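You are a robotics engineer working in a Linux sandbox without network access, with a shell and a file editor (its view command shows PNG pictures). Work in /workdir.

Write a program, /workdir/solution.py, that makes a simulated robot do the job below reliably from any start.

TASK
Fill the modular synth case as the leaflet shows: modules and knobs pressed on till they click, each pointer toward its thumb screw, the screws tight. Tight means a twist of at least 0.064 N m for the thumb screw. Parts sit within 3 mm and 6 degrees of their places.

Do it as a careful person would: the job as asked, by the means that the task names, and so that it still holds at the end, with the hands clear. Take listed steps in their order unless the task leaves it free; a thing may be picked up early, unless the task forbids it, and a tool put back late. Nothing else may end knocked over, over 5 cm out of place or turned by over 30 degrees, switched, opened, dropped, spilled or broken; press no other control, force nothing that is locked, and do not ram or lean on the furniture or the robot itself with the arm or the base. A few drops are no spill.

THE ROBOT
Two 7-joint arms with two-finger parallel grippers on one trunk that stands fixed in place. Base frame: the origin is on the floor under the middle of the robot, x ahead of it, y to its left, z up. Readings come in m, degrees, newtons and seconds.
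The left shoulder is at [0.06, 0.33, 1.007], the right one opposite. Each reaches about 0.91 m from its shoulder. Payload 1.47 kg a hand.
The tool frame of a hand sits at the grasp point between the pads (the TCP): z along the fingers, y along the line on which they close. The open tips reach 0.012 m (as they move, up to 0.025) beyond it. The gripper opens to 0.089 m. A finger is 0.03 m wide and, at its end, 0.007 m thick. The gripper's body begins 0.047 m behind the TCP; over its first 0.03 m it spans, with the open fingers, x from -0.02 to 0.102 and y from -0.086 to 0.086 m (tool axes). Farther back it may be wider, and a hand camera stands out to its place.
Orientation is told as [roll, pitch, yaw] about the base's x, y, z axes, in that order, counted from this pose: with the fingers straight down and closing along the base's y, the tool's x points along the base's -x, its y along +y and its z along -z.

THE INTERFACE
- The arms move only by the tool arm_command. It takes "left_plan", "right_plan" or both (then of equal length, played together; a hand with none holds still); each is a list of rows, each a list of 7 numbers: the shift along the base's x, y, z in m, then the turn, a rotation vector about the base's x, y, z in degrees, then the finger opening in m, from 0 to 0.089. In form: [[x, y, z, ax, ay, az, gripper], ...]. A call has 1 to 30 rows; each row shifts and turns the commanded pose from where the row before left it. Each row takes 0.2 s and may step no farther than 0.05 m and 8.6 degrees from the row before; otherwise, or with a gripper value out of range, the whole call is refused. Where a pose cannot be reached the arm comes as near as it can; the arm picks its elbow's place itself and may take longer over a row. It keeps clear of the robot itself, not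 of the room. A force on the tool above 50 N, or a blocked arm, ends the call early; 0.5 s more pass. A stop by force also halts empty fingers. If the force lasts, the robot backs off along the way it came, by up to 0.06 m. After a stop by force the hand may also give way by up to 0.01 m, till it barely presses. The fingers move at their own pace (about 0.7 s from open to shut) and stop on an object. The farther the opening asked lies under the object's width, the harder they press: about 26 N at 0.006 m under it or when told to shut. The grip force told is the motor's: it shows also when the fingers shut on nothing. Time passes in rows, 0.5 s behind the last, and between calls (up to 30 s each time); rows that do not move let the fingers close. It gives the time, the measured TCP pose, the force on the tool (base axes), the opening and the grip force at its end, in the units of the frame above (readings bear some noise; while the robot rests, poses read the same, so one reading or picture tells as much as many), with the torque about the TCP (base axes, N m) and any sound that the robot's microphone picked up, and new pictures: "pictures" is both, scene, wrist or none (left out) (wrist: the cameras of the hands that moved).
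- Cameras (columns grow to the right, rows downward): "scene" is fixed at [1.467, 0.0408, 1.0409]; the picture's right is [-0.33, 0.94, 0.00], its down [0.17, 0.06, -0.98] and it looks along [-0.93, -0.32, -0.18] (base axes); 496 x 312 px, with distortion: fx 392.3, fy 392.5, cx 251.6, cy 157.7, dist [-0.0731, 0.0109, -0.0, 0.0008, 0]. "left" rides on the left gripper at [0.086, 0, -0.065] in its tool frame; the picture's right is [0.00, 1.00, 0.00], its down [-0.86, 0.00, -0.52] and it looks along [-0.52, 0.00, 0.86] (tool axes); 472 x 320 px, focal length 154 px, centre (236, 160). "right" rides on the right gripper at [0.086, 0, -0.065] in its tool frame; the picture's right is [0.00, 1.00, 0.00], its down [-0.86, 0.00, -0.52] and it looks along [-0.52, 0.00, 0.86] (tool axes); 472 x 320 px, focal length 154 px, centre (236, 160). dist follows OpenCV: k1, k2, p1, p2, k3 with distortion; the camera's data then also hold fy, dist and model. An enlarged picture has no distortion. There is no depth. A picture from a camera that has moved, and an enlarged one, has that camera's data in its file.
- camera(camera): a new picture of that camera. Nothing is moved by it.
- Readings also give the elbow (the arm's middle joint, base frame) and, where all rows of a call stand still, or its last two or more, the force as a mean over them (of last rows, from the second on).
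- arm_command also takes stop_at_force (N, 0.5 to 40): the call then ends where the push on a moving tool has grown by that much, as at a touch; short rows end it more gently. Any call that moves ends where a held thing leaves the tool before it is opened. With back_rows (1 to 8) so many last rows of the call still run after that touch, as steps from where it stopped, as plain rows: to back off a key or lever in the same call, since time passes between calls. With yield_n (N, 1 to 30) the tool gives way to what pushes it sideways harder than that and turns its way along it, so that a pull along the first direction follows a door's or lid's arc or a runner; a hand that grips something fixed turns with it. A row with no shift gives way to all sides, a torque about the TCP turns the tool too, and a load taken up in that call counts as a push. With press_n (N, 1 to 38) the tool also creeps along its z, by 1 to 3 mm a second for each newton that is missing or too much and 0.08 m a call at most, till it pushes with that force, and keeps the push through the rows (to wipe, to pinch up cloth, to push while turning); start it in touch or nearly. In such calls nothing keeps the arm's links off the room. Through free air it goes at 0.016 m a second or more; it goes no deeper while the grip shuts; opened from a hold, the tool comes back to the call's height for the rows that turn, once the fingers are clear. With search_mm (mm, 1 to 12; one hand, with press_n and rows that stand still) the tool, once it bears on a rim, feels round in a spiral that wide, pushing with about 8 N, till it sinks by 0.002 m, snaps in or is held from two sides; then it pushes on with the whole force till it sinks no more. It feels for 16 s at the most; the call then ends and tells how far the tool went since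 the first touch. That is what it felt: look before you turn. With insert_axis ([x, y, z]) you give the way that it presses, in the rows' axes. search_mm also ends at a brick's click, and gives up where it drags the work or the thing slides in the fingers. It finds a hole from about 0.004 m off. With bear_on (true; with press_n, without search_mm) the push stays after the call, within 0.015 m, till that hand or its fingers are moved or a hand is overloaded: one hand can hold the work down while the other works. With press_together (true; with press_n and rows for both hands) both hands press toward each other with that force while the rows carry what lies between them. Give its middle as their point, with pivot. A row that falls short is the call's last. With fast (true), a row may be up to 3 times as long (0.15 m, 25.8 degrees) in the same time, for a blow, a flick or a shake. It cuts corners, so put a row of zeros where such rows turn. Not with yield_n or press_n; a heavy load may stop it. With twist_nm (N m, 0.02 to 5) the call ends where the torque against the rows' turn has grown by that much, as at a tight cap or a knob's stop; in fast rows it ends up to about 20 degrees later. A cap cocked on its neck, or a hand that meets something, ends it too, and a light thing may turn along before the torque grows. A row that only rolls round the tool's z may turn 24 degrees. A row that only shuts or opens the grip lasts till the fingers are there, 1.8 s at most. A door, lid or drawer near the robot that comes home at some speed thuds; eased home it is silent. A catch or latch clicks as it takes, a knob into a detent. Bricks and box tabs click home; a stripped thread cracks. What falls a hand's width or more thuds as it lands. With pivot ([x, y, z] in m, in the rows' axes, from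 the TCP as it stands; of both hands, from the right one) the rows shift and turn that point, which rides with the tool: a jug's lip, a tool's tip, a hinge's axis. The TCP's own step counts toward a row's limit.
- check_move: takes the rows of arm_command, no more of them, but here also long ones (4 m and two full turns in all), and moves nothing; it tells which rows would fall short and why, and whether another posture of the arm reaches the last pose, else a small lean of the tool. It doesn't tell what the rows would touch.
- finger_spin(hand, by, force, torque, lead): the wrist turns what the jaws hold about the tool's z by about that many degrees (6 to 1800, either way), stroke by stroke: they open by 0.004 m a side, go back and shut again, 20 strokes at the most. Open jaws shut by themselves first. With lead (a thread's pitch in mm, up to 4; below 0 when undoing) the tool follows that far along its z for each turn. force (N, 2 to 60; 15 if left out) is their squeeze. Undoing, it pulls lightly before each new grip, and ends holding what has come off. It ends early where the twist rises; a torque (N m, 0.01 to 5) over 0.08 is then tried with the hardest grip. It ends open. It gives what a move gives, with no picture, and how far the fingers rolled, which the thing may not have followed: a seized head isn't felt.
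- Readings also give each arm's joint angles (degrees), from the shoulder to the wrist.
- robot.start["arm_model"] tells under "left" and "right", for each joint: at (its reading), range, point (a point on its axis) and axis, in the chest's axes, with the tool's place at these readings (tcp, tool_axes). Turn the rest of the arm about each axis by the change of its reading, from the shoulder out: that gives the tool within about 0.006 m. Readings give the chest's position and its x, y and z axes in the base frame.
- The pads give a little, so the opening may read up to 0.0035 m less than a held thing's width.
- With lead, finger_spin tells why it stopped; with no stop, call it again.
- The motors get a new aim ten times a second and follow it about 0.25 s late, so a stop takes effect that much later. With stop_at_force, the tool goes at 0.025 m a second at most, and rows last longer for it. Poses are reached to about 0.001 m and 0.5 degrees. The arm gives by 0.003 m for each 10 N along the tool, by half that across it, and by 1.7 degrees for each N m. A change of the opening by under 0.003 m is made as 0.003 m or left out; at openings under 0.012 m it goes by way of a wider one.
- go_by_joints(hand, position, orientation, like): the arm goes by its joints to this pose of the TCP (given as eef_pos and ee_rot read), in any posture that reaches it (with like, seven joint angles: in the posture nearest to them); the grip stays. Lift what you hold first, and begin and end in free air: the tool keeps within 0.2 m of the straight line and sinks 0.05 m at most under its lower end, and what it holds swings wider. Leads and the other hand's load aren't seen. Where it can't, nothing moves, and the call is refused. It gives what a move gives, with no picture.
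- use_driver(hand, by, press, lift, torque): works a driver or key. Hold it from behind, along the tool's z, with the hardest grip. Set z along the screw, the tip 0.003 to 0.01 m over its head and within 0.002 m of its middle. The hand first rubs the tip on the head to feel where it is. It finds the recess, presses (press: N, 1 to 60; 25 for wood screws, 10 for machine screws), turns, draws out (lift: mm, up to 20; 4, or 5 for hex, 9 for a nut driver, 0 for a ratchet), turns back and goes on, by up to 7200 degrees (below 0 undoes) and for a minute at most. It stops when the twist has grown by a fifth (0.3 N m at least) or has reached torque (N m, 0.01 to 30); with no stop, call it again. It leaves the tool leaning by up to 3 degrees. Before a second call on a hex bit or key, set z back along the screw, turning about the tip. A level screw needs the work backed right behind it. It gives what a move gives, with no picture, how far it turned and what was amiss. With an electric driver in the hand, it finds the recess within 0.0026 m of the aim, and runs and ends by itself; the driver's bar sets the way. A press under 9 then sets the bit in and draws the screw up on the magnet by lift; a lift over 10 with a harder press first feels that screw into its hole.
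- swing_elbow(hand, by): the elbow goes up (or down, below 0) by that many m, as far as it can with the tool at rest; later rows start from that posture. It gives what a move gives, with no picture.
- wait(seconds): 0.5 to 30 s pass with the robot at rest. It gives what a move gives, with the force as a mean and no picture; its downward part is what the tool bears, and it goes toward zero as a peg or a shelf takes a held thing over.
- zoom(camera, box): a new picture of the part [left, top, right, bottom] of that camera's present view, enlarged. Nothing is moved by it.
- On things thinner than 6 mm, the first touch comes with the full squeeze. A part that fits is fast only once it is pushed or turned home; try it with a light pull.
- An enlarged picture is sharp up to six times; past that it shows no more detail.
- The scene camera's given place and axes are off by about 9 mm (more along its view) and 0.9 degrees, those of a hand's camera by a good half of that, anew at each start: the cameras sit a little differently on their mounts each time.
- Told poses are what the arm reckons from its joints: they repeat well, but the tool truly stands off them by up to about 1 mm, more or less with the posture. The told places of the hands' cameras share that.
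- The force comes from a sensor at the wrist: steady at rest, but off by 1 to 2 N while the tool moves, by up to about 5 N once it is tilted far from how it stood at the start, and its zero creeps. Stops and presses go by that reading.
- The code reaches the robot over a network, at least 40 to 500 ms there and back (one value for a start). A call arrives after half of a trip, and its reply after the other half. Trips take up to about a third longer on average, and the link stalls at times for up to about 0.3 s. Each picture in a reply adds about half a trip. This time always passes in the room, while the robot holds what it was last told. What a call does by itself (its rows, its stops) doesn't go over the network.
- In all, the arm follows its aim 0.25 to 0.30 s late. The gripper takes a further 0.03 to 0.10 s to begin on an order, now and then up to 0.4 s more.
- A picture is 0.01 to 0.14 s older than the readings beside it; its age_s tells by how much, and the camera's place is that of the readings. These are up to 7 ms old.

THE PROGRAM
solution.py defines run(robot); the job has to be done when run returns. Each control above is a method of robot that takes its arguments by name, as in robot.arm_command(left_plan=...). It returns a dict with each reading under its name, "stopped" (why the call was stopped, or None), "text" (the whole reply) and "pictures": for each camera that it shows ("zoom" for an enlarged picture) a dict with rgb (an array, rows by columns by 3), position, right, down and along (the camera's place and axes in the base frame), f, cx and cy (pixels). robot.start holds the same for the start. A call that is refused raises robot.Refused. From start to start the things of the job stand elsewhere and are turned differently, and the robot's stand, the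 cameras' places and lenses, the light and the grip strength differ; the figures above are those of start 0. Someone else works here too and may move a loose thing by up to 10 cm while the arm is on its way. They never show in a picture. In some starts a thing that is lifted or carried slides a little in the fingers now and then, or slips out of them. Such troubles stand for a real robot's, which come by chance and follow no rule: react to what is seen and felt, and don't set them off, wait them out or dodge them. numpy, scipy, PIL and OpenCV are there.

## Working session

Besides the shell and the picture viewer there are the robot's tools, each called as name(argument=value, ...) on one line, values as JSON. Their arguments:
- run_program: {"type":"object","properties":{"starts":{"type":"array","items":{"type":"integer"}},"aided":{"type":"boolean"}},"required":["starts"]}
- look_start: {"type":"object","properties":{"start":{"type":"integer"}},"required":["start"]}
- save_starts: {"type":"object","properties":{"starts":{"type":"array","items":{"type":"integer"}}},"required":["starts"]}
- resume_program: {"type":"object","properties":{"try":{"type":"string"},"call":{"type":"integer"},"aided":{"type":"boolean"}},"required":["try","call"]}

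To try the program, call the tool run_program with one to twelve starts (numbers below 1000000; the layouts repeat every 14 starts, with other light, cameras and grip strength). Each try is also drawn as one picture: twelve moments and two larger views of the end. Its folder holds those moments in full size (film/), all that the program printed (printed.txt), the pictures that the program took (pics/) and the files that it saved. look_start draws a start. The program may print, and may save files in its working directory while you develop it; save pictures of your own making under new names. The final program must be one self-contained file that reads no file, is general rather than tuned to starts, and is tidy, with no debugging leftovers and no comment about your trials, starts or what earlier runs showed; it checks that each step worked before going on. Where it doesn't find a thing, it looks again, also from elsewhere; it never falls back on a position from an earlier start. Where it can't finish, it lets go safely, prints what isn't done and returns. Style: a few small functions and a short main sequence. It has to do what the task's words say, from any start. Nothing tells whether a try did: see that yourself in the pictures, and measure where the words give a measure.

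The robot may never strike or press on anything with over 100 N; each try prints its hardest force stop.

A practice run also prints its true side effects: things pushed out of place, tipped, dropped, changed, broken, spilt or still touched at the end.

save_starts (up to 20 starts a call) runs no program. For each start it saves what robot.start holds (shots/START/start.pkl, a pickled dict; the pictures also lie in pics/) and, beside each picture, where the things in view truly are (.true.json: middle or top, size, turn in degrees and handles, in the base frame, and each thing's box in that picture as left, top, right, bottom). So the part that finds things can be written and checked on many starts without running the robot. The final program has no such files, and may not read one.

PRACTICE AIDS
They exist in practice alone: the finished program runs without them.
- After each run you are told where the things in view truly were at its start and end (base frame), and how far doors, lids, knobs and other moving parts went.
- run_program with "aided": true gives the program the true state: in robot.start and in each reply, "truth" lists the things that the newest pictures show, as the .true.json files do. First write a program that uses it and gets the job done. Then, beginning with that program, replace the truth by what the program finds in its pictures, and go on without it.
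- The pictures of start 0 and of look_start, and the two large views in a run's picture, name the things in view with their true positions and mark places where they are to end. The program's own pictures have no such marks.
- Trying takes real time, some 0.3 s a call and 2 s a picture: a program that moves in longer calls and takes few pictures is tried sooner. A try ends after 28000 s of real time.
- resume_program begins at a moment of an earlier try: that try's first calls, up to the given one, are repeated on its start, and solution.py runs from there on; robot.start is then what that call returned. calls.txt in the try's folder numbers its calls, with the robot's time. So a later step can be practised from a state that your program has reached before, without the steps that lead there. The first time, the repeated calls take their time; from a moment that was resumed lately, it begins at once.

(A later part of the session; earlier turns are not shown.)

View /workdir/pics/all0.png

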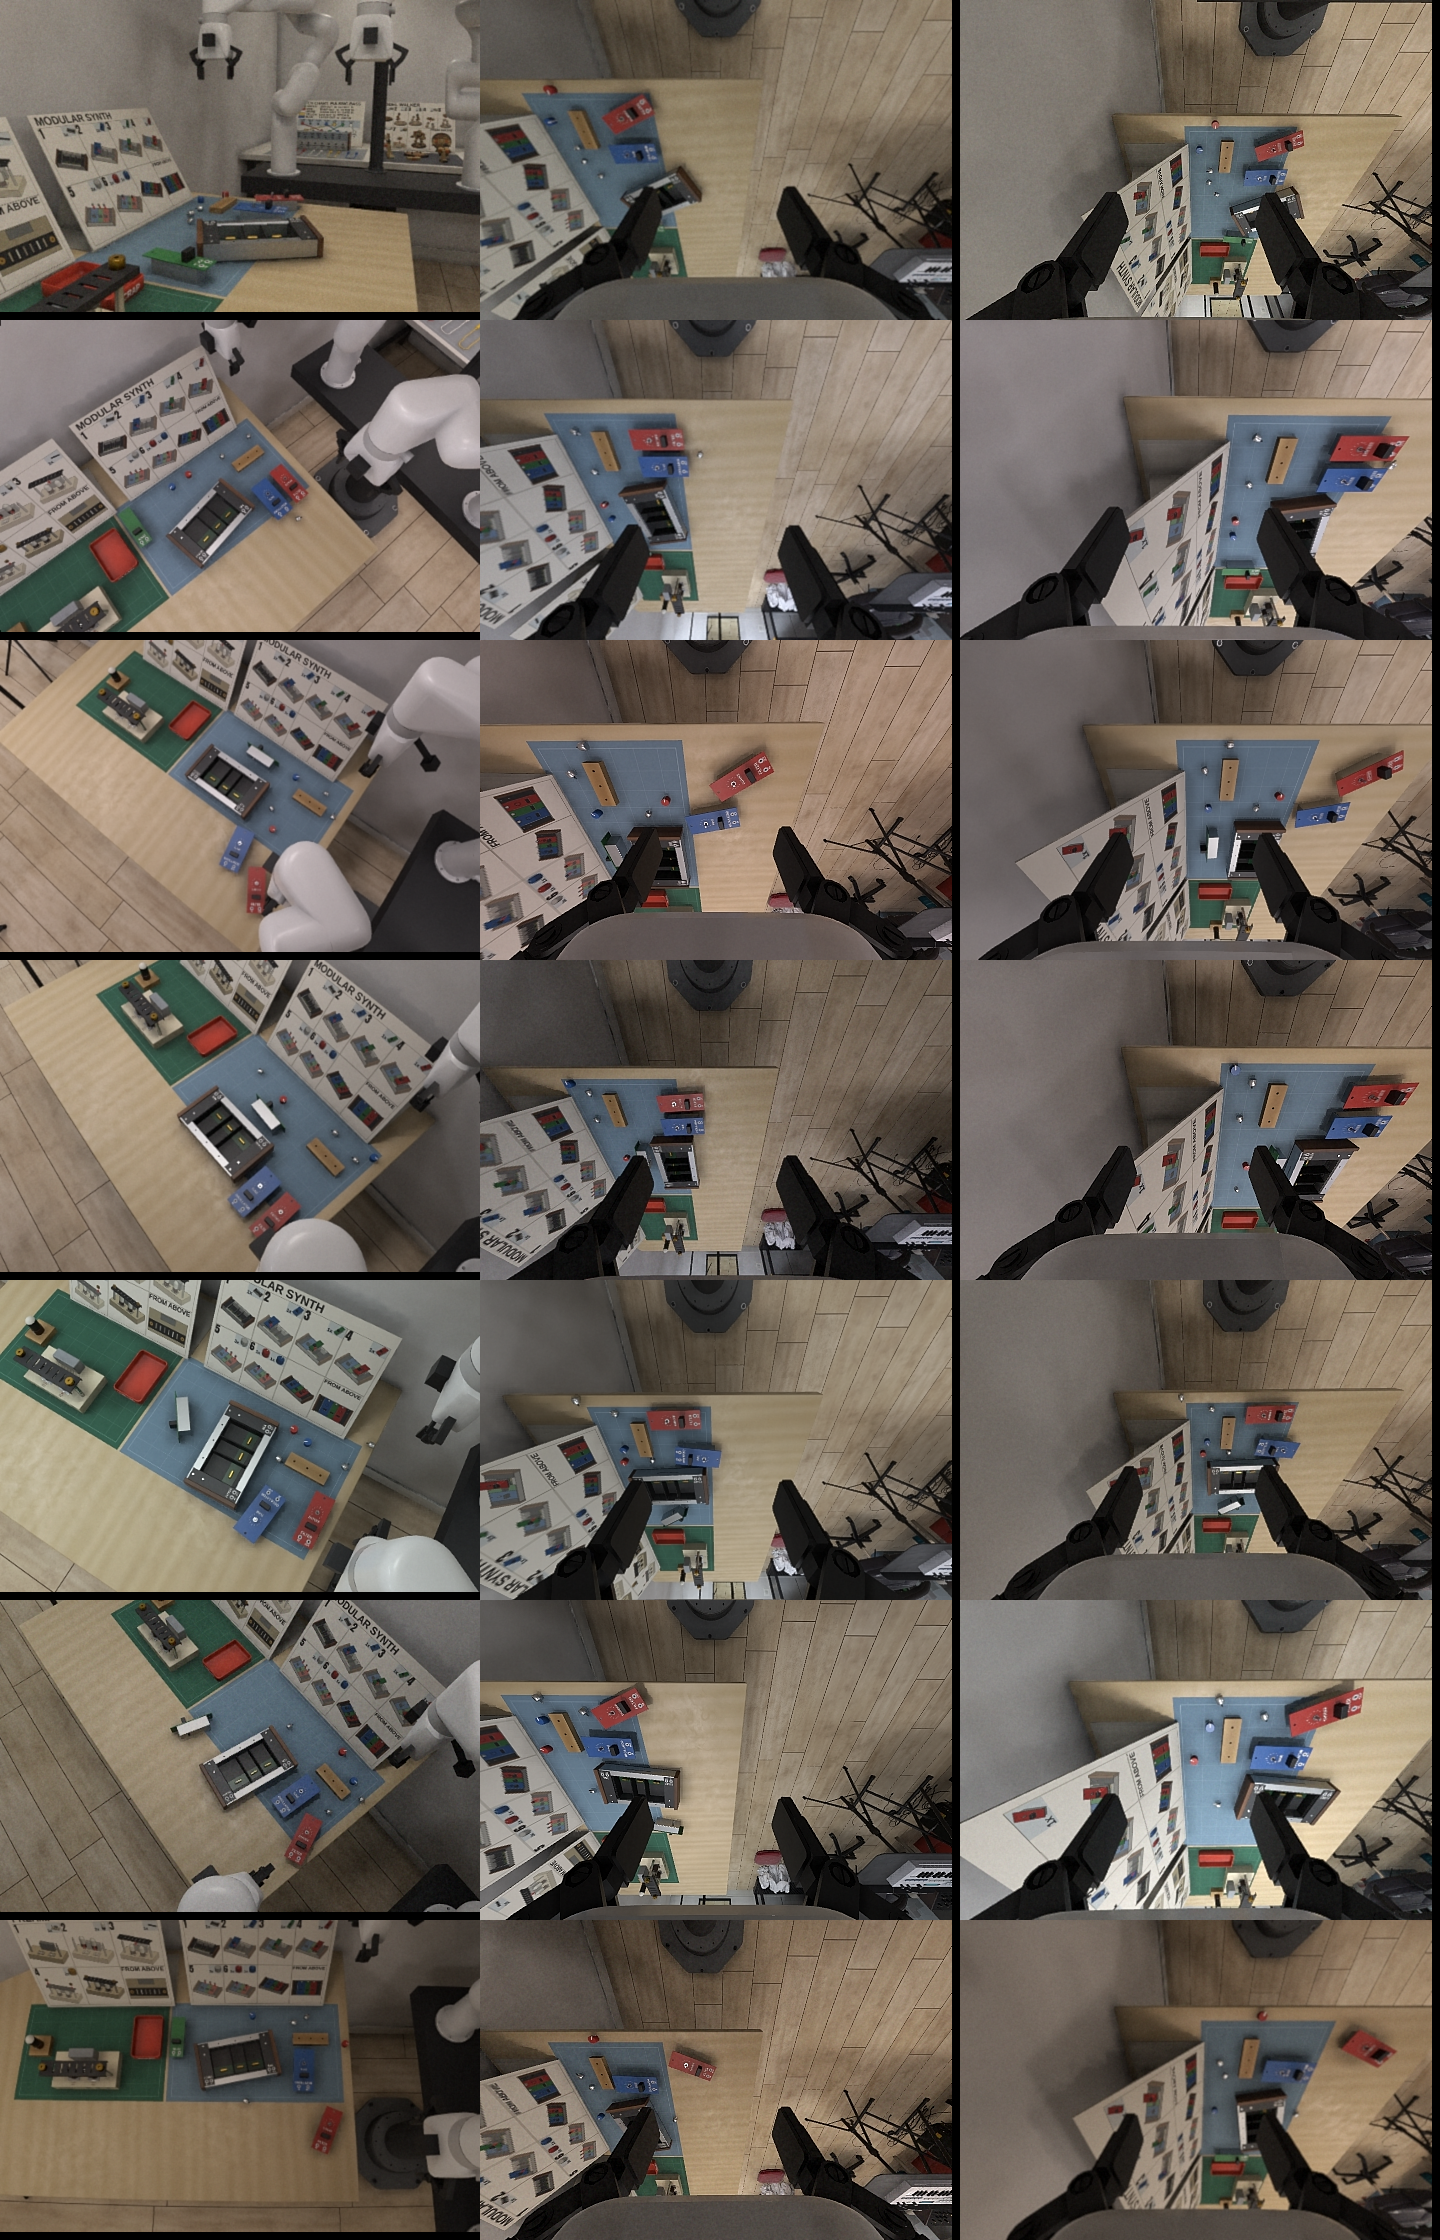

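View /workdir/pics/all1.png

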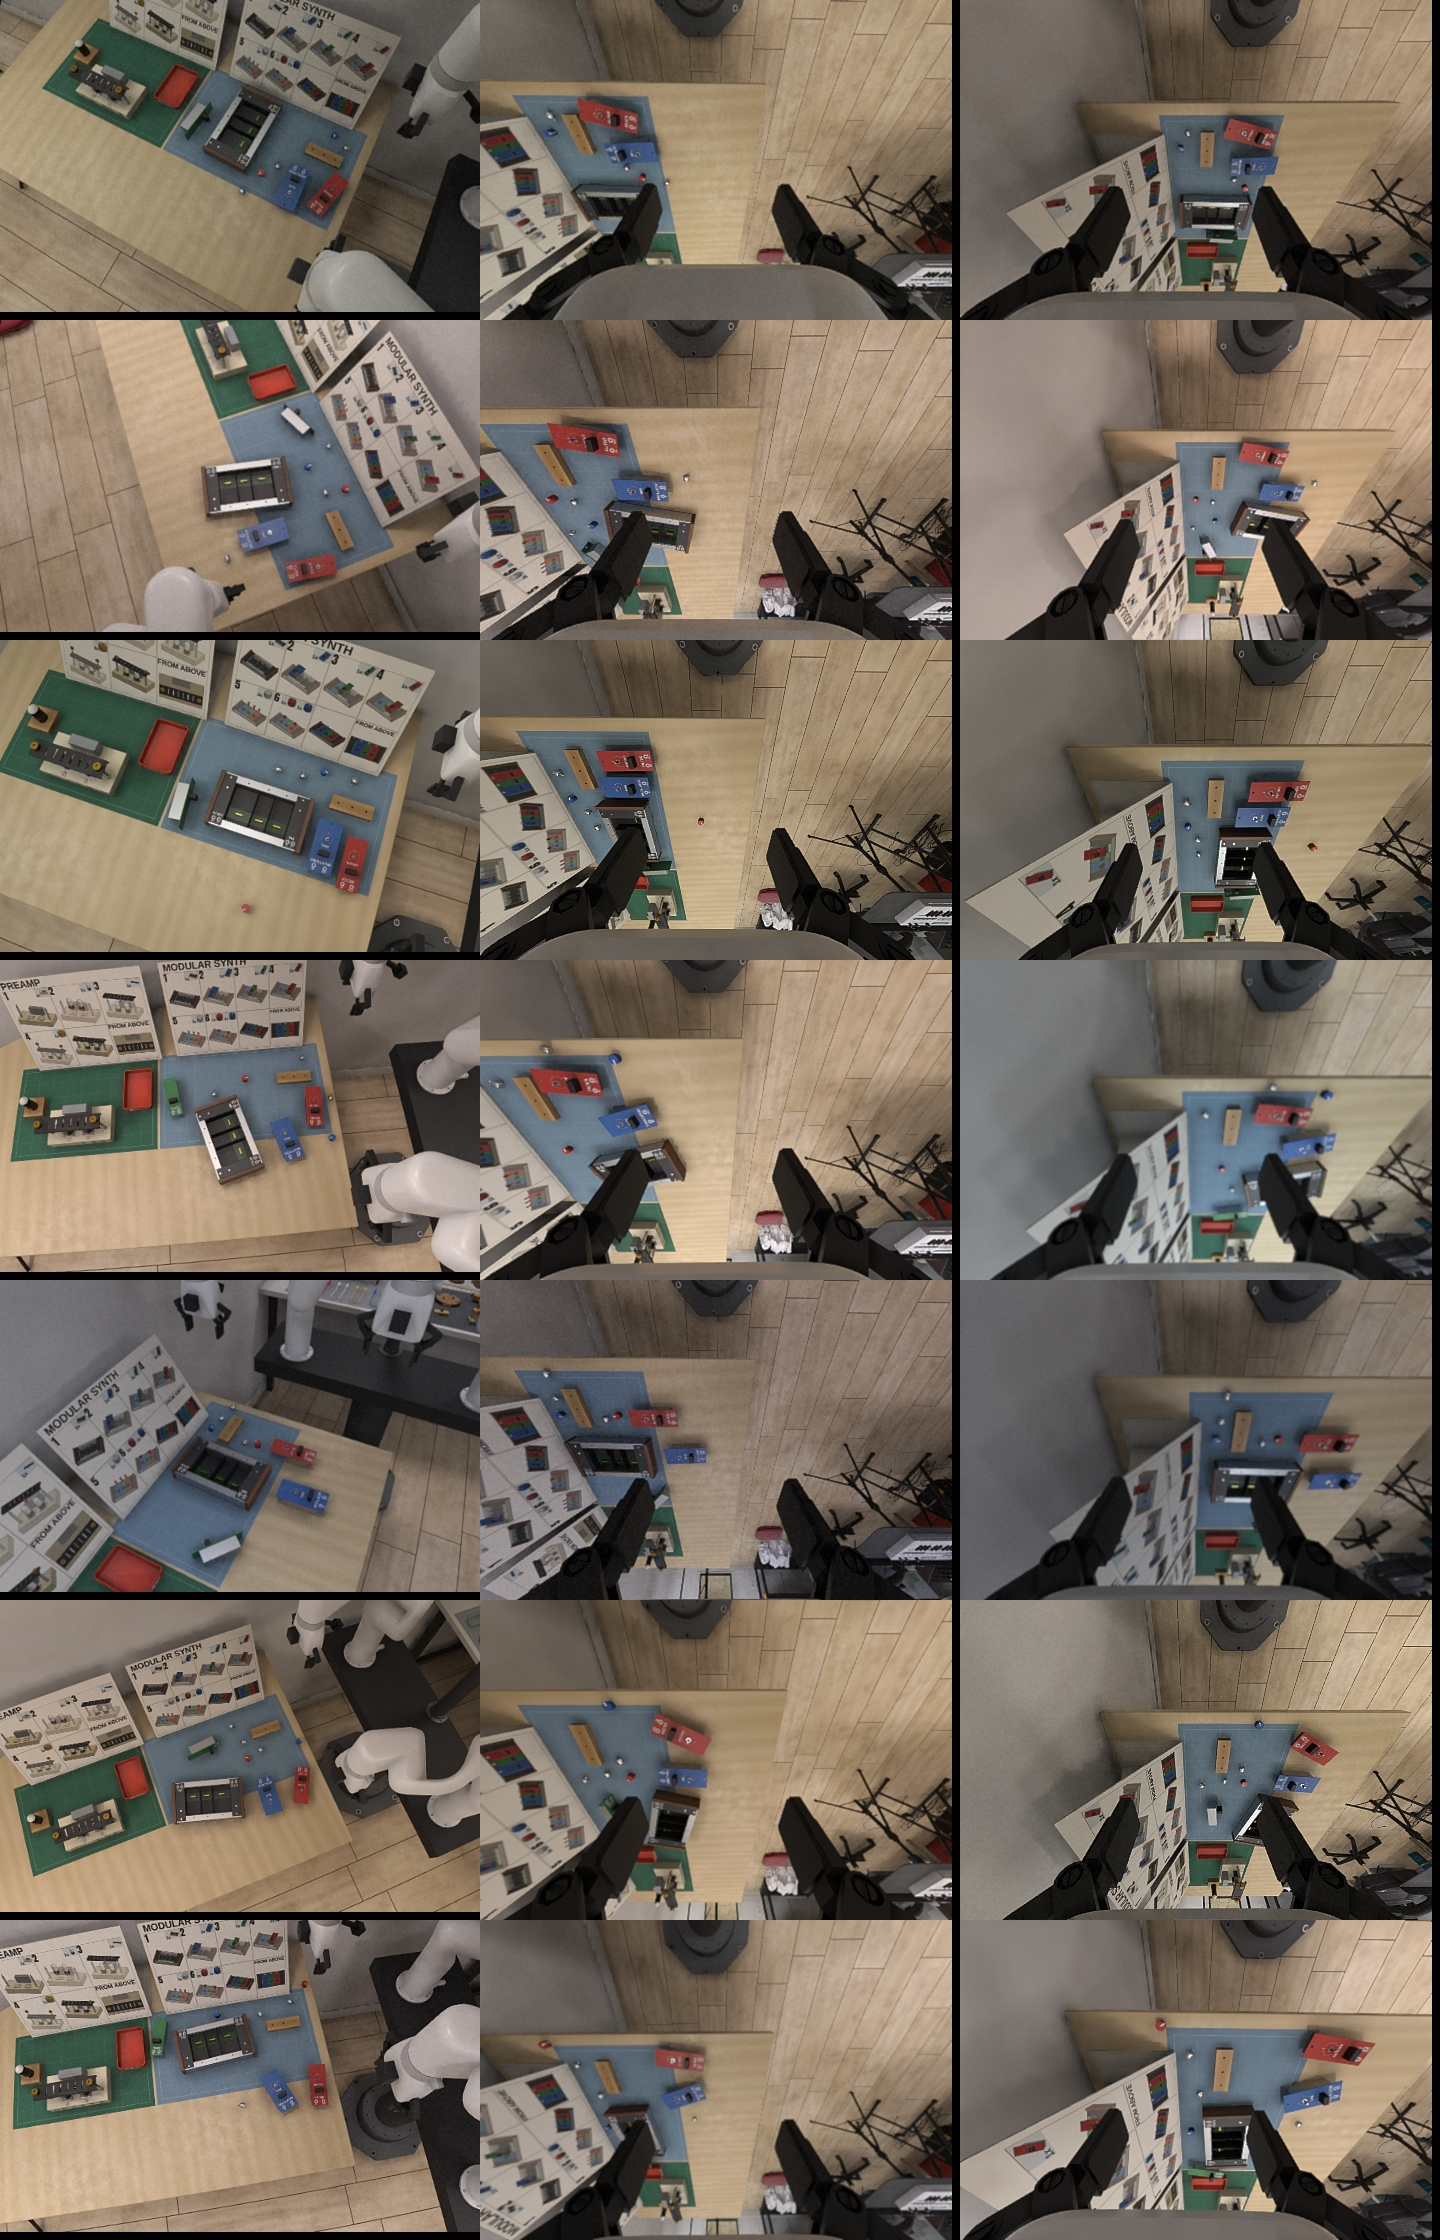

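```bash
cd /workdir; cat > solution.py <<'E'
import numpy as np
def run(robot):
    print(robot.start.keys())
    for box in ([225,0,345,70],[320,10,440,90],[220,40,330,120],[310,70,420,150],[200,120,320,220],[300,150,390,260],[160,130,220,200]):
        r=robot.zoom(camera='scene',box=box)
        p=r['pictures']['zoom']
        print(box,{k:(v if k!='rgb' else v.shape) for k,v in p.items()})
    print(r['text'])
    print(r.get('truth'))
E
```

```text
(no output)
```

run_program(starts=[9], aided=true)

```text
start 9: the program ran to its end; ended at 1 s after 7 calls; force stops 0; side effects: none; picture: runs/002_start9/film.png
truly, at the start (base frame, m): modular synth case middle [0.738, -0.287, 0.752], turned 180.0 degrees; oscillator module middle [0.566, -0.255, 0.756], turned -180.0 degrees; noise module middle [0.919, -0.25, 0.75], turned 6.0 degrees; filter module middle [0.493, -0.234, 0.756], turned -179.0 degrees; thumb screw middle [0.731, -0.411, 0.738], turned 6.0 degrees; thumb screw middle [0.664, -0.411, 0.738], turned -109.0 degrees; thumb screw middle [0.536, -0.44, 0.738], turned -113.0 degrees; blue knob middle [0.614, -0.442, 0.738], turned 61.0 degrees; red knob middle [0.698, -0.061, 0.738], turned -40.0 degrees; screw block middle [0.525, -0.372, 0.738], turned 180.0 degrees; modular synth leaflet middle [0.688, -0.578, 0.863], turned 178.0 degrees
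truly, at the end (base frame, m): modular synth case middle [0.738, -0.287, 0.752], turned 180.0 degrees; oscillator module middle [0.566, -0.255, 0.756], turned -180.0 degrees; noise module middle [0.919, -0.25, 0.75], turned 6.0 degrees; filter module middle [0.493, -0.234, 0.756], turned -179.0 degrees; thumb screw middle [0.731, -0.411, 0.738], turned 6.0 degrees; thumb screw middle [0.664, -0.411, 0.738], turned -109.0 degrees; thumb screw middle [0.536, -0.44, 0.738], turned -113.0 degrees; blue knob middle [0.614, -0.442, 0.738], turned 61.0 degrees; red knob middle [0.698, -0.061, 0.738], turned -40.0 degrees; screw block middle [0.525, -0.372, 0.738], turned 180.0 degrees; modular synth leaflet middle [0.688, -0.578, 0.863], turned 178.0 degrees
12, 496, 3)}
[200, 120, 320, 220] {'position': array([ 0.6869, -0.0652,  1.686 ]), 'right': array([-0.9479, -0.3186,  0.    ]), 'down': array([-0.3077,  0.9155, -0.2594]), 'along': array([ 0.0826, -0.2458, -0.9658]), 'f': 1218.6, 'cx': 221.7, 'cy': 117.2, 'age_s': 0.033, 'rgb': (312, 496, 3)}
[300, 150, 390, 260] {'position': array([ 0.6869, -0.0652,  1.686 ]), 'right': array([-0.9479, -0.3186,  0.    ]), 'down': array([-0.3077,  0.9155, -0.2594]), 'along': array([ 0.0826, -0.2458, -0.9658]), 'f': 1097.5, 'cx': -15.9, 'cy': 21.7, 'age_s': 0.046, 'rgb': (312, 496, 3)}
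[160, 130, 220, 200] {'position': array([ 0.6869, -0.0652,  1.686 ]), 'right': array([-0.9479, -0.3186,  0.    ]), 'down': array([-0.3077,  0.9155, -0.2594]), 'along': array([ 0.0826, -0.2458, -0.9658]), 'f': 1738.5, 'cx': 522.0, 'cy': 123.1, 'age_s': 0.026, 'rgb': (312, 496, 3)}
4.43 times; it has an f, cx and cy of its own
[{'name': 'modular synth case', 'centre': [0.738, -0.287, 0.752], 'size': [0.238, 0.138, 0.044], 'yaw': 180.0, 'tilt': 0, 'foot_top_z': [0.73, 0.774]}, {'name': 'oscillator module', 'centre': [0.566, -0.255, 0.756], 'size': [0.06, 0.128, 0.052], 'yaw': -180.0, 'tilt': 0, 'foot_top_z': [0.73, 0.782]}, {'name': 'noise module', 'centre': [0.919, -0.25, 0.75], 'size': [0.04, 0.128, 0.052], 'yaw': 6.0, 'tilt': 85, 'foot_top_z': [0.728, 0.771]}, {'name': 'filter module', 'centre': [0.493, -0.234, 0.756], 'size': [0.05, 0.128, 0.052], 'yaw': -179.0, 'tilt': 0, 'foot_top_z': [0.73, 0.782]}, {'name': 'thumb screw', 'centre': [0.731, -0.411, 0.738], 'size': [0.016, 0.016, 0.021], 'yaw': 6.0, 'tilt': 90, 'foot_top_z': [0.73, 0.746]}, {'name': 'thumb screw', 'centre': [0.664, -0.411, 0.738], 'size': [0.016, 0.016, 0.021], 'yaw': -109.0, 'tilt': 90, 'foot_top_z': [0.73, 0.746]}, {'name': 'thumb screw', 'centre': [0.536, -0.44, 0.738], 'size': [0.016, 0.016, 0.021], 'yaw': -113.0, 'tilt': 90, 'foot_top_z': [0.73, 0.746]}, {'name': 'blue knob', 'centre': [0.614, -0.442, 0.738], 'size': [0.02, 0.02, 0.017], 'yaw': 61.0, 'tilt': 0, 'foot_top_z': [0.73, 0.747]}, {'name': 'red knob', 'centre': [0.698, -0.061, 0.738], 'size': [0.02, 0.02, 0.017], 'yaw': -40.0, 'tilt': 0, 'foot_top_z': [0.73, 0.747]}, {'name': 'screw block', 'centre': [0.525, -0.372, 0.738], 'size': [0.108, 0.036, 0.016], 'yaw': 180.0, 'tilt': 0, 'foot_top_z': [0.73, 0.746]}, {'name': 'modular synth leaflet',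 'centre': [0.688, -0.578, 0.863], 'size': [0.42, 0.193, 0.265], 'yaw': 178.0, 'tilt': 0, 'foot_top_z': [0.73, 0.995]}]
```

look_start(start=9)

```text
clock: 0.0
left_eef_pos: [0.4622, -0.0201, 1.0652]
left_ee_rot: [0.0, 0.0, 0.0]
left_contact_force: [0.0, 0.0, 0.0]
left_torque: [0.0, 0.0, 0.0]
left_gripper_width: 0.0888
left_grip_force: 0.1
left_joint angles: [25.9, 11.4, 17.2, 87.4, -3.4, 81.8, -136.7]
left_elbow: [0.1493, 0.2691, 1.2839]
right_eef_pos: [0.4279, -0.4195, 0.9987]
right_ee_rot: [0.0, 0.0, 0.0]
right_contact_force: [0.0, 0.0, 0.0]
right_torque: [0.0, 0.0, 0.0]
right_gripper_width: 0.0888
right_grip_force: 0.0
right_joint angles: [-68.4, -28.7, 46.4, 129.7, 21.4, 72.2, 147.4]
right_elbow: [0.0548, -0.2152, 1.2809]
chest position: [-0.0, -0.0, 1.007]
chest axes: [[1.0, -0.0002, 0.0], [0.0002, 1.0, 0.0], [0.0, 0.0, 1.0]]
pictures: runs/003_start9/pics/000_scene.png, runs/003_start9/pics/000_right.png, runs/003_start9/pics/000_left.png
```

```bash
cd /workdir; ls -R runs | head -60; cat runs/002_start9/printed.txt | head -30; cat runs/002_start9/calls.txt
cat > mont.py <<'E'
import sys,glob
from PIL import Image, ImageDraw
def mont(files,out,cols=3,scale=1):
    ims=[Image.open(f).convert('RGB') for f in files]
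    w=max(i.width for i in ims);h=max(i.height for i in ims)
    w=int(w*scale);h=int(h*scale)
    rows=(len(ims)+cols-1)//cols
    W=Image.new('RGB',(w*cols,h*rows))
    for k,i in enumerate(ims):
        i=i.resize((int(i.width*scale),int(i.height*scale)),Image.BICUBIC)
        ImageDraw.Draw(i).text((2,2),files[k].split('/')[-1],fill=(255,255,0))
        W.paste(i,(w*(k%cols),h*(k//cols)))
    W.save(out)
if __name__=='__main__':
    mont(sys.argv[4:],sys.argv[1],int(sys.argv[2]),float(sys.argv[3]))
E
python3 mont.py pics/m.png 2 1.6 runs/002_start9/pics/*zoom*.png
```

```text
runs:
002_start9
003_start9

runs/002_start9:
calls.txt
film
film.png
pics
printed.txt
solution.py

runs/002_start9/film:
00_0s.png
01_0s.png
02_0s.png
03_0s.png
04_0s.png
05_0s.png
06_1s.png
07_1s.png
08_1s.png
09_1s.png
10_1s.png
11_1s.png

runs/002_start9/pics:
000_left.json
000_left.png
000_right.json
000_right.png
000_scene.json
000_scene.png
001_zoom.json
001_zoom.png
002_zoom.json
002_zoom.png
003_zoom.json
003_zoom.png
004_zoom.json
004_zoom.png
005_zoom.json
005_zoom.png
006_zoom.json
006_zoom.png
007_zoom.json
007_zoom.png

runs/003_start9:
pics

runs/003_start9/pics:
000_left.json
000_left.png
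000_right.json
000_right.png
000_scene.json
000_scene.png
dict_keys(['stopped', 'text', 'clock', 'left_eef_pos', 'left_ee_rot', 'left_contact_force', 'left_torque', 'left_gripper_width', 'left_grip_force', 'left_joint angles', 'left_elbow', 'right_eef_pos', 'right_ee_rot', 'right_contact_force', 'right_torque', 'right_gripper_width', 'right_grip_force', 'right_joint angles', 'right_elbow', 'chest position', 'chest axes', 'truth', 'pictures', 'arm_model'])
[225, 0, 345, 70] {'position': array([ 0.6869, -0.0652,  1.686 ]), 'right': array([-0.9479, -0.3186,  0.    ]), 'down': array([-0.3077,  0.9155, -0.2594]), 'along': array([ 0.0826, -0.2458, -0.9658]), 'f': 1597.9, 'cx': 109.7, 'cy': 660.8, 'age_s': 0.045, 'rgb': (312, 496, 3)}
[320, 10, 440, 90] {'position': array([ 0.6869, -0.0652,  1.686 ]), 'right': array([-0.9479, -0.3186,  0.    ]), 'down': array([-0.3077,  0.9155, -0.2594]), 'along': array([ 0.0826, -0.2458, -0.9658]), 'f': 1461.1, 'cx': -239.9, 'cy': 564.6, 'age_s': 0.025, 'rgb': (312, 496, 3)}
[220, 40, 330, 120] {'position': array([ 0.6869, -0.0652,  1.686 ]), 'right': array([-0.9479, -0.3186,  0.    ]), 'down': array([-0.3077,  0.9155, -0.2594]), 'along': array([ 0.0826, -0.2458, -0.9658]), 'f': 1508.3, 'cx': 157.1, 'cy': 456.4, 'age_s': 0.039, 'rgb': (312, 496, 3)}
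[310, 70, 420, 150] {'position': array([ 0.6869, -0.0652,  1.686 ]), 'right': array([-0.9479, -0.3186,  0.    ]), 'down': array([-0.3077,  0.9155, -0.2594]), 'along': array([ 0.0826, -0.2458, -0.9658]), 'f': 1502.1, 'cx': -191.7, 'cy': 340.9, 'age_s': 0.029, 'rgb': (312, 496, 3)}
[200, 120, 320, 220] {'position': array([ 0.6869, -0.0652,  1.686 ]), 'right': array([-0.9479, -0.3186,  0.    ]), 'down': array([-0.3077,  0.9155, -0.2594]), 'along': array([ 0.0826, -0.2458, -0.9658]), 'f': 1218.6, 'cx': 221.7, 'cy': 117.2, 'age_s': 0.033, 'rgb': (312, 496, 3)}
[300, 150, 390, 260] {'position': array([ 0.6869, -0.0652,  1.686 ]), 'right': array([-0.9479, -0.3186,  0.    ]), 'down': array([-0.3077,  0.9155, -0.2594]), 'along': array([ 0.0826, -0.2458, -0.9658]), 'f': 1097.5, 'cx': -15.9, 'cy': 21.7, 'age_s': 0.046, 'rgb': (312, 496, 3)}
[160, 130, 220, 200] {'position': array([ 0.6869, -0.0652,  1.686 ]), 'right': array([-0.9479, -0.3186,  0.    ]), 'down': array([-0.3077,  0.9155, -0.2594]), 'along': array([ 0.0826, -0.2458, -0.9658]), 'f': 1738.5, 'cx': 522.0, 'cy': 123.1, 'age_s': 0.026, 'rgb': (312, 496, 3)}
4.43 times; it has an f, cx and cy of its own
[{'name': 'modular synth case', 'centre': [0.738, -0.287, 0.752], 'size': [0.238, 0.138, 0.044], 'yaw': 180.0, 'tilt': 0, 'foot_top_z': [0.73, 0.774]}, {'name': 'oscillator module', 'centre': [0.566, -0.255, 0.756], 'size': [0.06, 0.128, 0.052], 'yaw': -180.0, 'tilt': 0, 'foot_top_z': [0.73, 0.782]}, {'name': 'noise module', 'centre': [0.919, -0.25, 0.75], 'size': [0.04, 0.128, 0.052], 'yaw': 6.0, 'tilt': 85, 'foot_top_z': [0.728, 0.771]}, {'name': 'filter module', 'centre': [0.493, -0.234, 0.756], 'size': [0.05, 0.128, 0.052], 'yaw': -179.0, 'tilt': 0, 'foot_top_z': [0.73, 0.782]}, {'name': 'thumb screw', 'centre': [0.731,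 -0.411, 0.738], 'size': [0.016, 0.016, 0.021], 'yaw': 6.0, 'tilt': 90, 'foot_top_z': [0.73, 0.746]}, {'name': 'thumb screw', 'centre': [0.664, -0.411, 0.738], 'size': [0.016, 0.016, 0.021], 'yaw': -109.0, 'tilt': 90, 'foot_top_z': [0.73, 0.746]}, {'name': 'thumb screw', 'centre': [0.536, -0.44, 0.738], 'size': [0.016, 0.016, 0.021], 'yaw': -113.0, 'tilt': 90, 'foot_top_z': [0.73, 0.746]}, {'name': 'blue knob', 'centre': [0.614, -0.442, 0.738], 'size': [0.02, 0.02, 0.017], 'yaw': 61.0, 'tilt': 0, 'foot_top_z': [0.73, 0.747]}, {'name': 'red knob', 'centre': [0.698, -0.061, 0.738], 'size': [0.02, 0.02, 0.017], 'yaw': -40.0, 'tilt': 0, 'foot_top_z': [0.73, 0.747]}, {'name': 'screw block', 'centre': [0.525, -0.372, 0.738], 'size': [0.108, 0.036, 0.016], 'yaw': 180.0, 'tilt': 0, 'foot_top_z': [0.73, 0.746]}, {'name': 'modular synth leaflet', 'centre': [0.688, -0.578, 0.863], 'size': [0.42, 0.193, 0.265], 'yaw': 178.0, 'tilt': 0, 'foot_top_z': [0.73, 0.995]}]
1 0.1 s zoom
2 0.3 s zoom
3 0.4 s zoom
4 0.6 s zoom
5 0.8 s zoom
6 1.0 s zoom
7 1.2 s zoom
```

View /workdir/pics/m.png

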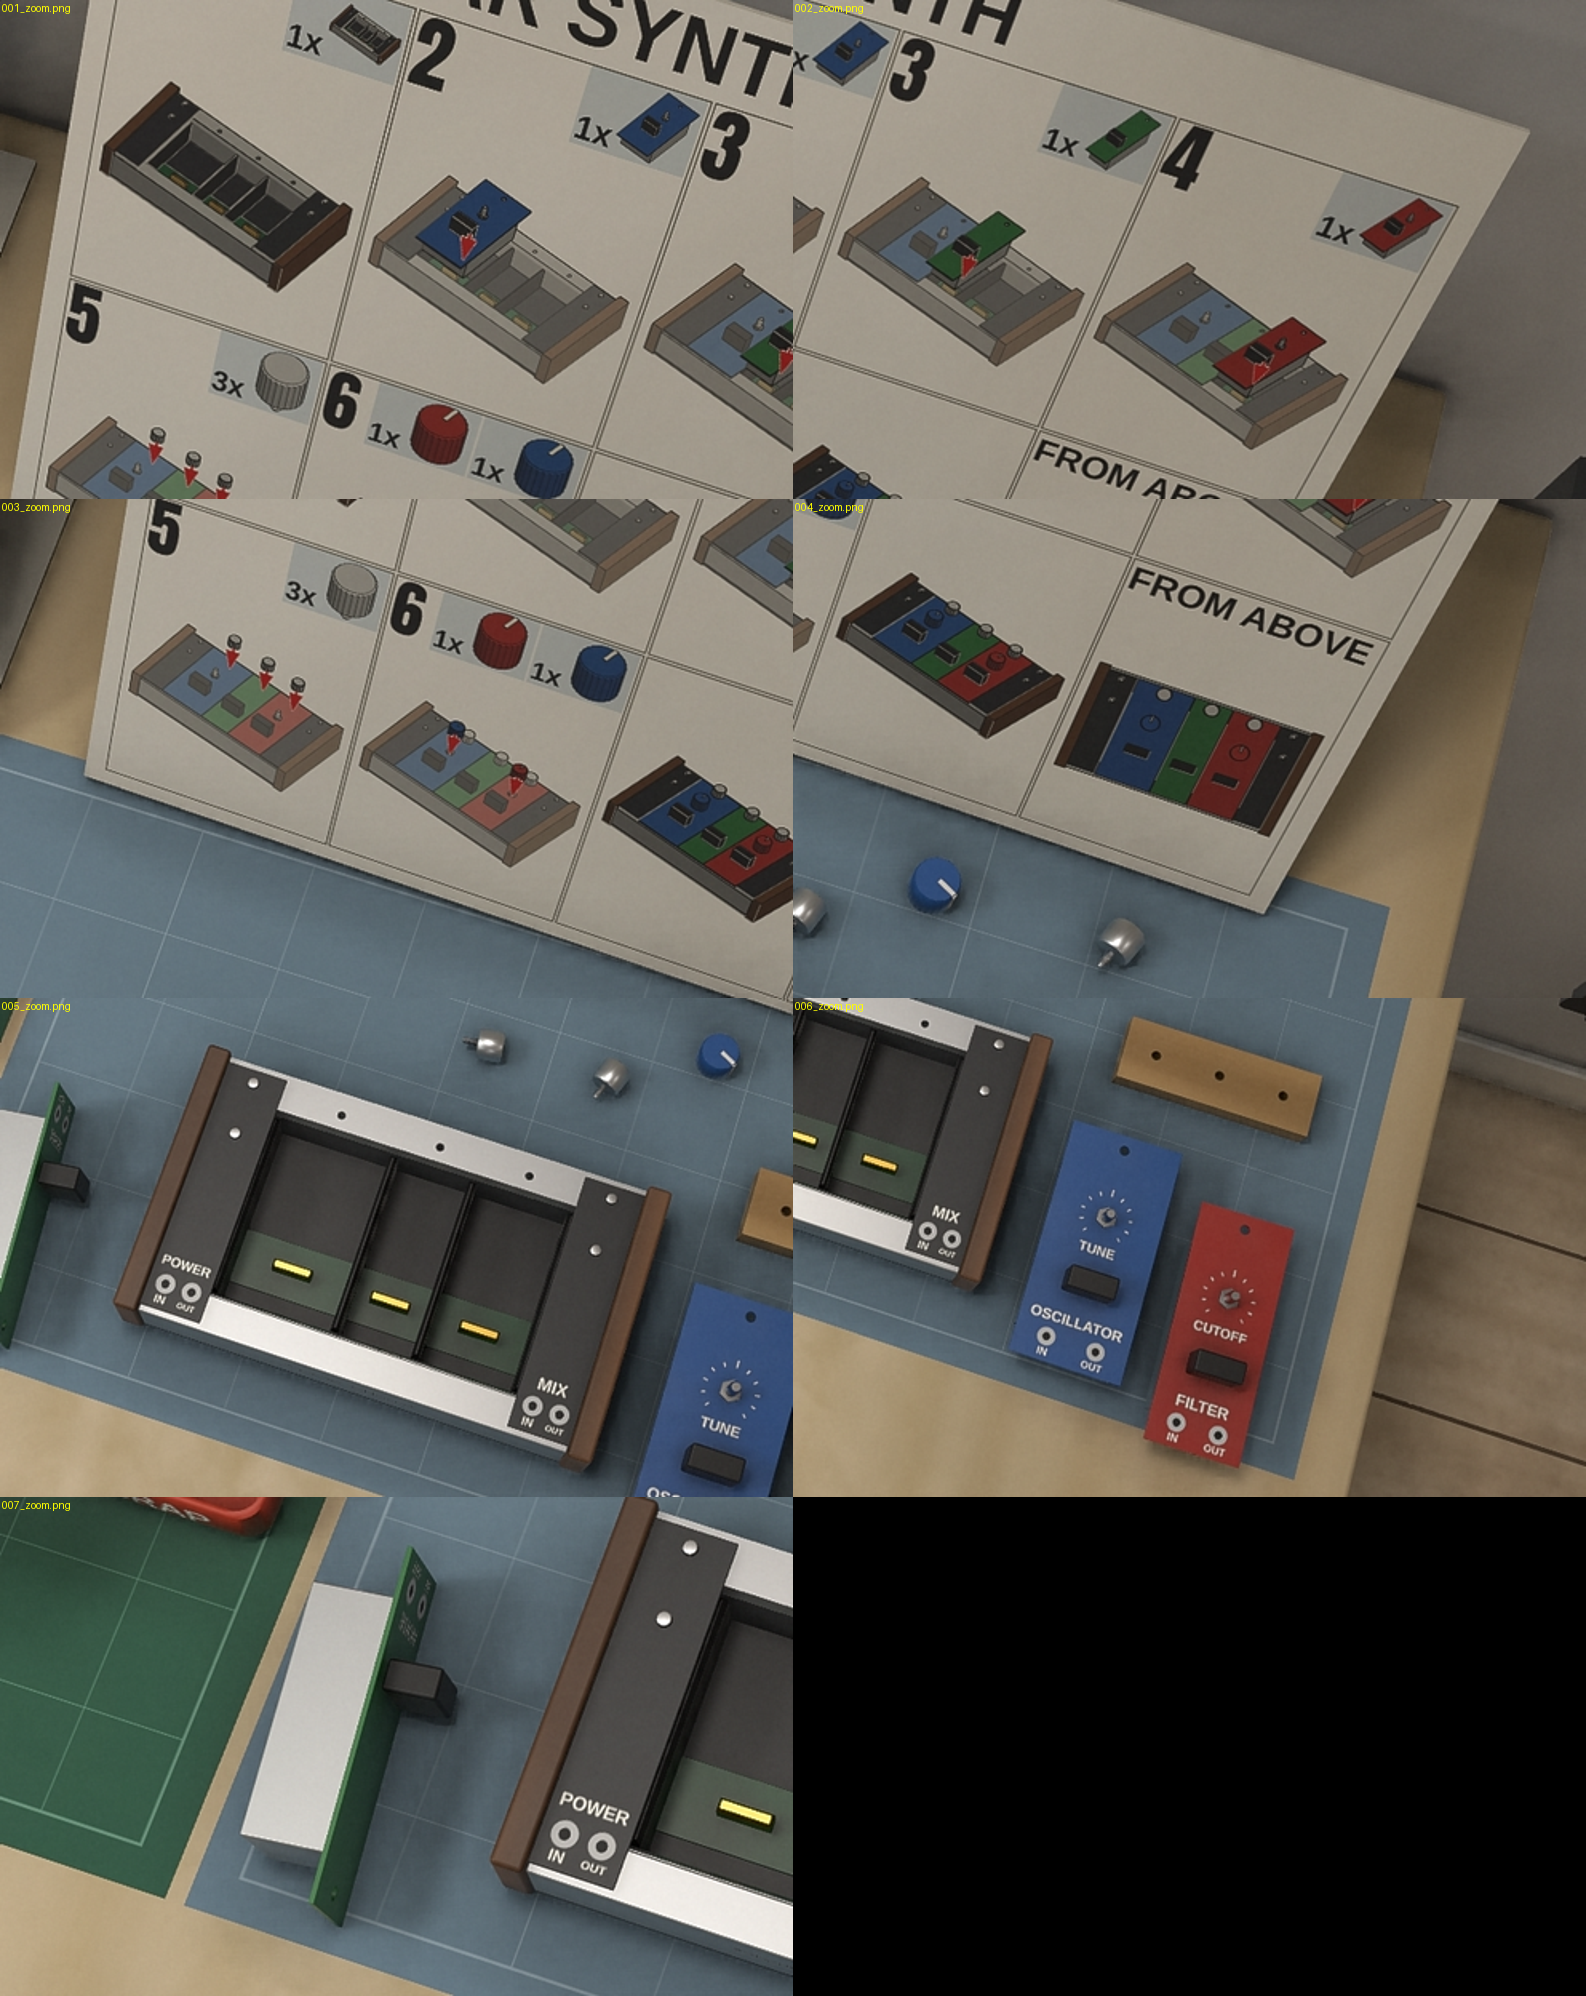

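View /workdir/runs/002_start9/film.png

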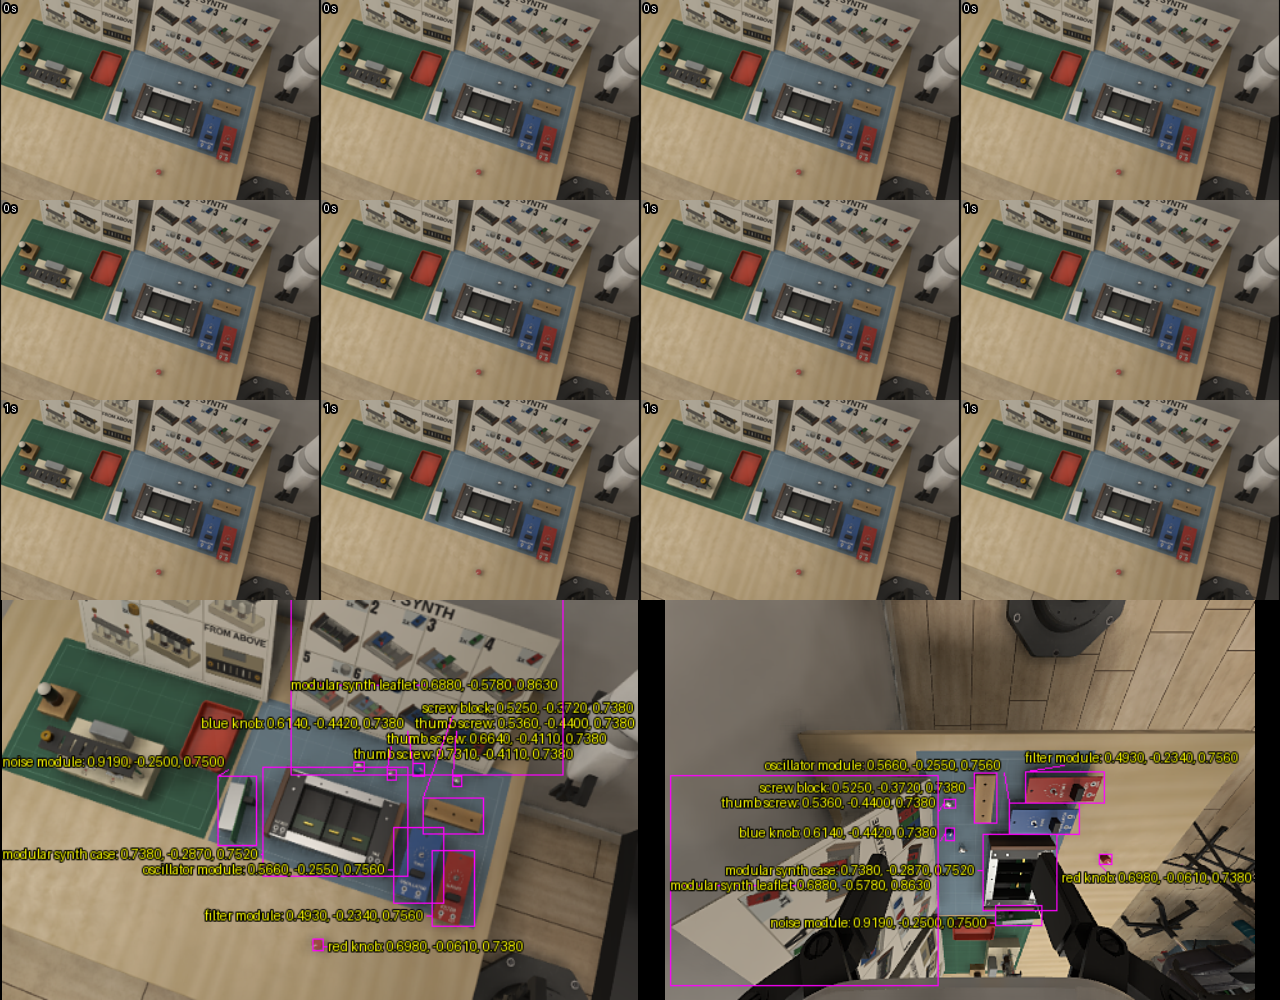

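```bash
mkdir -p /workdir/dev; cd /workdir; cat > dev/base.py <<'E'
import numpy as np, pickle, time
from scipy.spatial.transform import Rotation as Rot
R0=np.diag([-1.,1,-1])
def rot(axis,deg):
    a=np.asarray(axis,float) if not isinstance(axis,str) else np.eye(3)['xyz'.index(axis)]
    return Rot.from_rotvec(a/np.linalg.norm(a)*np.radians(deg)).as_matrix()
def ypr(R): return Rot.from_matrix(R@R0.T).as_euler('xyz',degrees=True)
def tool(z,x):
    z=np.asarray(z,float);z=z/np.linalg.norm(z);x=np.asarray(x,float);x=x-z*(x@z);x/=np.linalg.norm(x)
    return np.c_[x,np.cross(z,x),z]
class Bot:
    def __init__(s,robot):
        s.r=robot;s.last=robot.start;s.open={h:robot.start[h+'_gripper_width'] for h in('left','right')}
        s.log=[]
    def call(s,name,**k):
        t=time.time()
        r=getattr(s.r,name)(**k)
        if 'right_eef_pos' in r: s.last={**s.last,**r}
        s.dt=time.time()-t
        return r
    def pose(s,h='right'):
        return np.array(s.last[h+'_eef_pos']),Rot.from_euler('xyz',s.last[h+'_ee_rot'],degrees=True).as_matrix()@R0
    def show(s,tag,h='right'):
        l=s.last
        print(tag,'t',l['clock'],'p',l[h+'_eef_pos'],l[h+'_ee_rot'],'F',l[h+'_contact_force'],'T',l[h+'_torque'],'w',l[h+'_gripper_width'],l[h+'_grip_force'],'q',l[h+'_joint angles'],'stop',l['stopped'],'dt %.1f'%s.dt, l.get('sound',''))
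    def rows(s,h,p,R,step=.04,turn=8):
        p0,R1=s.pose(h)
        d=np.asarray(p)-p0 if p is not None else np.zeros(3)
        w=np.degrees(Rot.from_matrix(R@R1.T).as_rotvec()) if R is not None else np.zeros(3)
        n=max(1,int(np.ceil(max(np.linalg.norm(d)/step,np.linalg.norm(w)/turn))))
        return [[*map(float,d/n),*map(float,w/n),float(s.open[h])]]*n
    def move(s,p=None,R=None,h='right',g=None,step=.04,turn=8,**k):
        if g is not None: s.open[h]=g
        rows=s.rows(h,p,R,step,turn)
        for i in range(0,len(rows),30):
            r=s.call('arm_command',**{h+'_plan':rows[i:i+30]},**k)
            if r['stopped']: break
        return r
    def grip(s,g,h='right',n=1):
        s.open[h]=g
        return s.call('arm_command',**{h+'_plan':[[0,0,0,0,0,0,g]]*n})
    def jump(s,p,R,h='right',**k):
        return s.call('go_by_joints',hand=h,position=[float(v) for v in p],orientation=[float(v) for v in ypr(R)],**k)
    def pic(s,cam='right',box=None,tag=''):
        r=s.call('camera',camera=cam) if box is None else s.call('zoom',camera=cam,box=[float(v) for v in box])
        p=r['pictures'][cam if box is None else 'zoom']
        s.log.append(dict(p,cam=cam,tag=tag,box=box,state={k:v for k,v in s.last.items() if k not in('pictures','text')},truth=r.get('truth')))
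        return p
    def told(s,cam):
        if cam=='scene': return s.r.start['pictures']['scene']
        p,R=s.pose(cam)
        return dict(position=p+R@[.086,0,-.065],right=R@[0,1,0],down=R@[-.8556,0,-.5176],along=R@[-.5176,0,.8556],f=153.7,cx=236,cy=160)
    def zoom_at(s,P,k=6,cam='right',tag=''):
        c=s.told(cam);d=np.asarray(P)-c['position'];z=d@c['along']
        u=c['cx']+c['f']*(d@c['right'])/z;v=c['cy']+c['f']*(d@c['down'])/z
        W,H=(496,312) if cam=='scene' else (472,320)
        w,h=W/k/2,H/k/2
        u=np.clip(u,w,W-w);v=np.clip(v,h,H-h)
        return s.pic(cam,[u-w,v-h,u+w,v+h],tag)
    def save(s): pickle.dump(s.log,open('log.pkl','wb'))
E
cat > dev/e1.py <<'E'
def run(robot):
    b=Bot(robot)
    r=b.move([.5,-.25,1.0],R0);b.show('a');print(r['text']);print([k for k in r])
    r=b.pic('right');print({k:v for k,v in r.items() if k!='rgb'})
    print(b.call('check_move',right_plan=[[.35,0,-.2,0,0,0,.08]]))
    # left camera looks at the right gripper from the side
    RL=tool([0,-1,-.0],[0,0,1]); RL=RL@rot('y',31.2)
    r=b.move([.5,0.05,1.0],rot('z',-90)@R0,h='left');b.show('l','left')
    r=b.move([.5,0.05,1.0],RL,h='left');b.show('l','left')
    for yaw in (0,90):
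      b.move([.5,-.25,1.0],rot('z',yaw)@R0);b.show('r')
      for g in (.089,.04,.016):
        b.grip(g);b.show('g')
        b.zoom_at([.5,-.25,1.07],2.5,'left',tag=f'{yaw} {g}')
        if g!=.04: b.zoom_at([.5,-.25,1.01],6,'left',tag=f'{yaw} {g}')
        if yaw==0: b.pic('right')
    b.save()
E
cat dev/base.py dev/e1.py > solution.py
```

```text
(no output)
```

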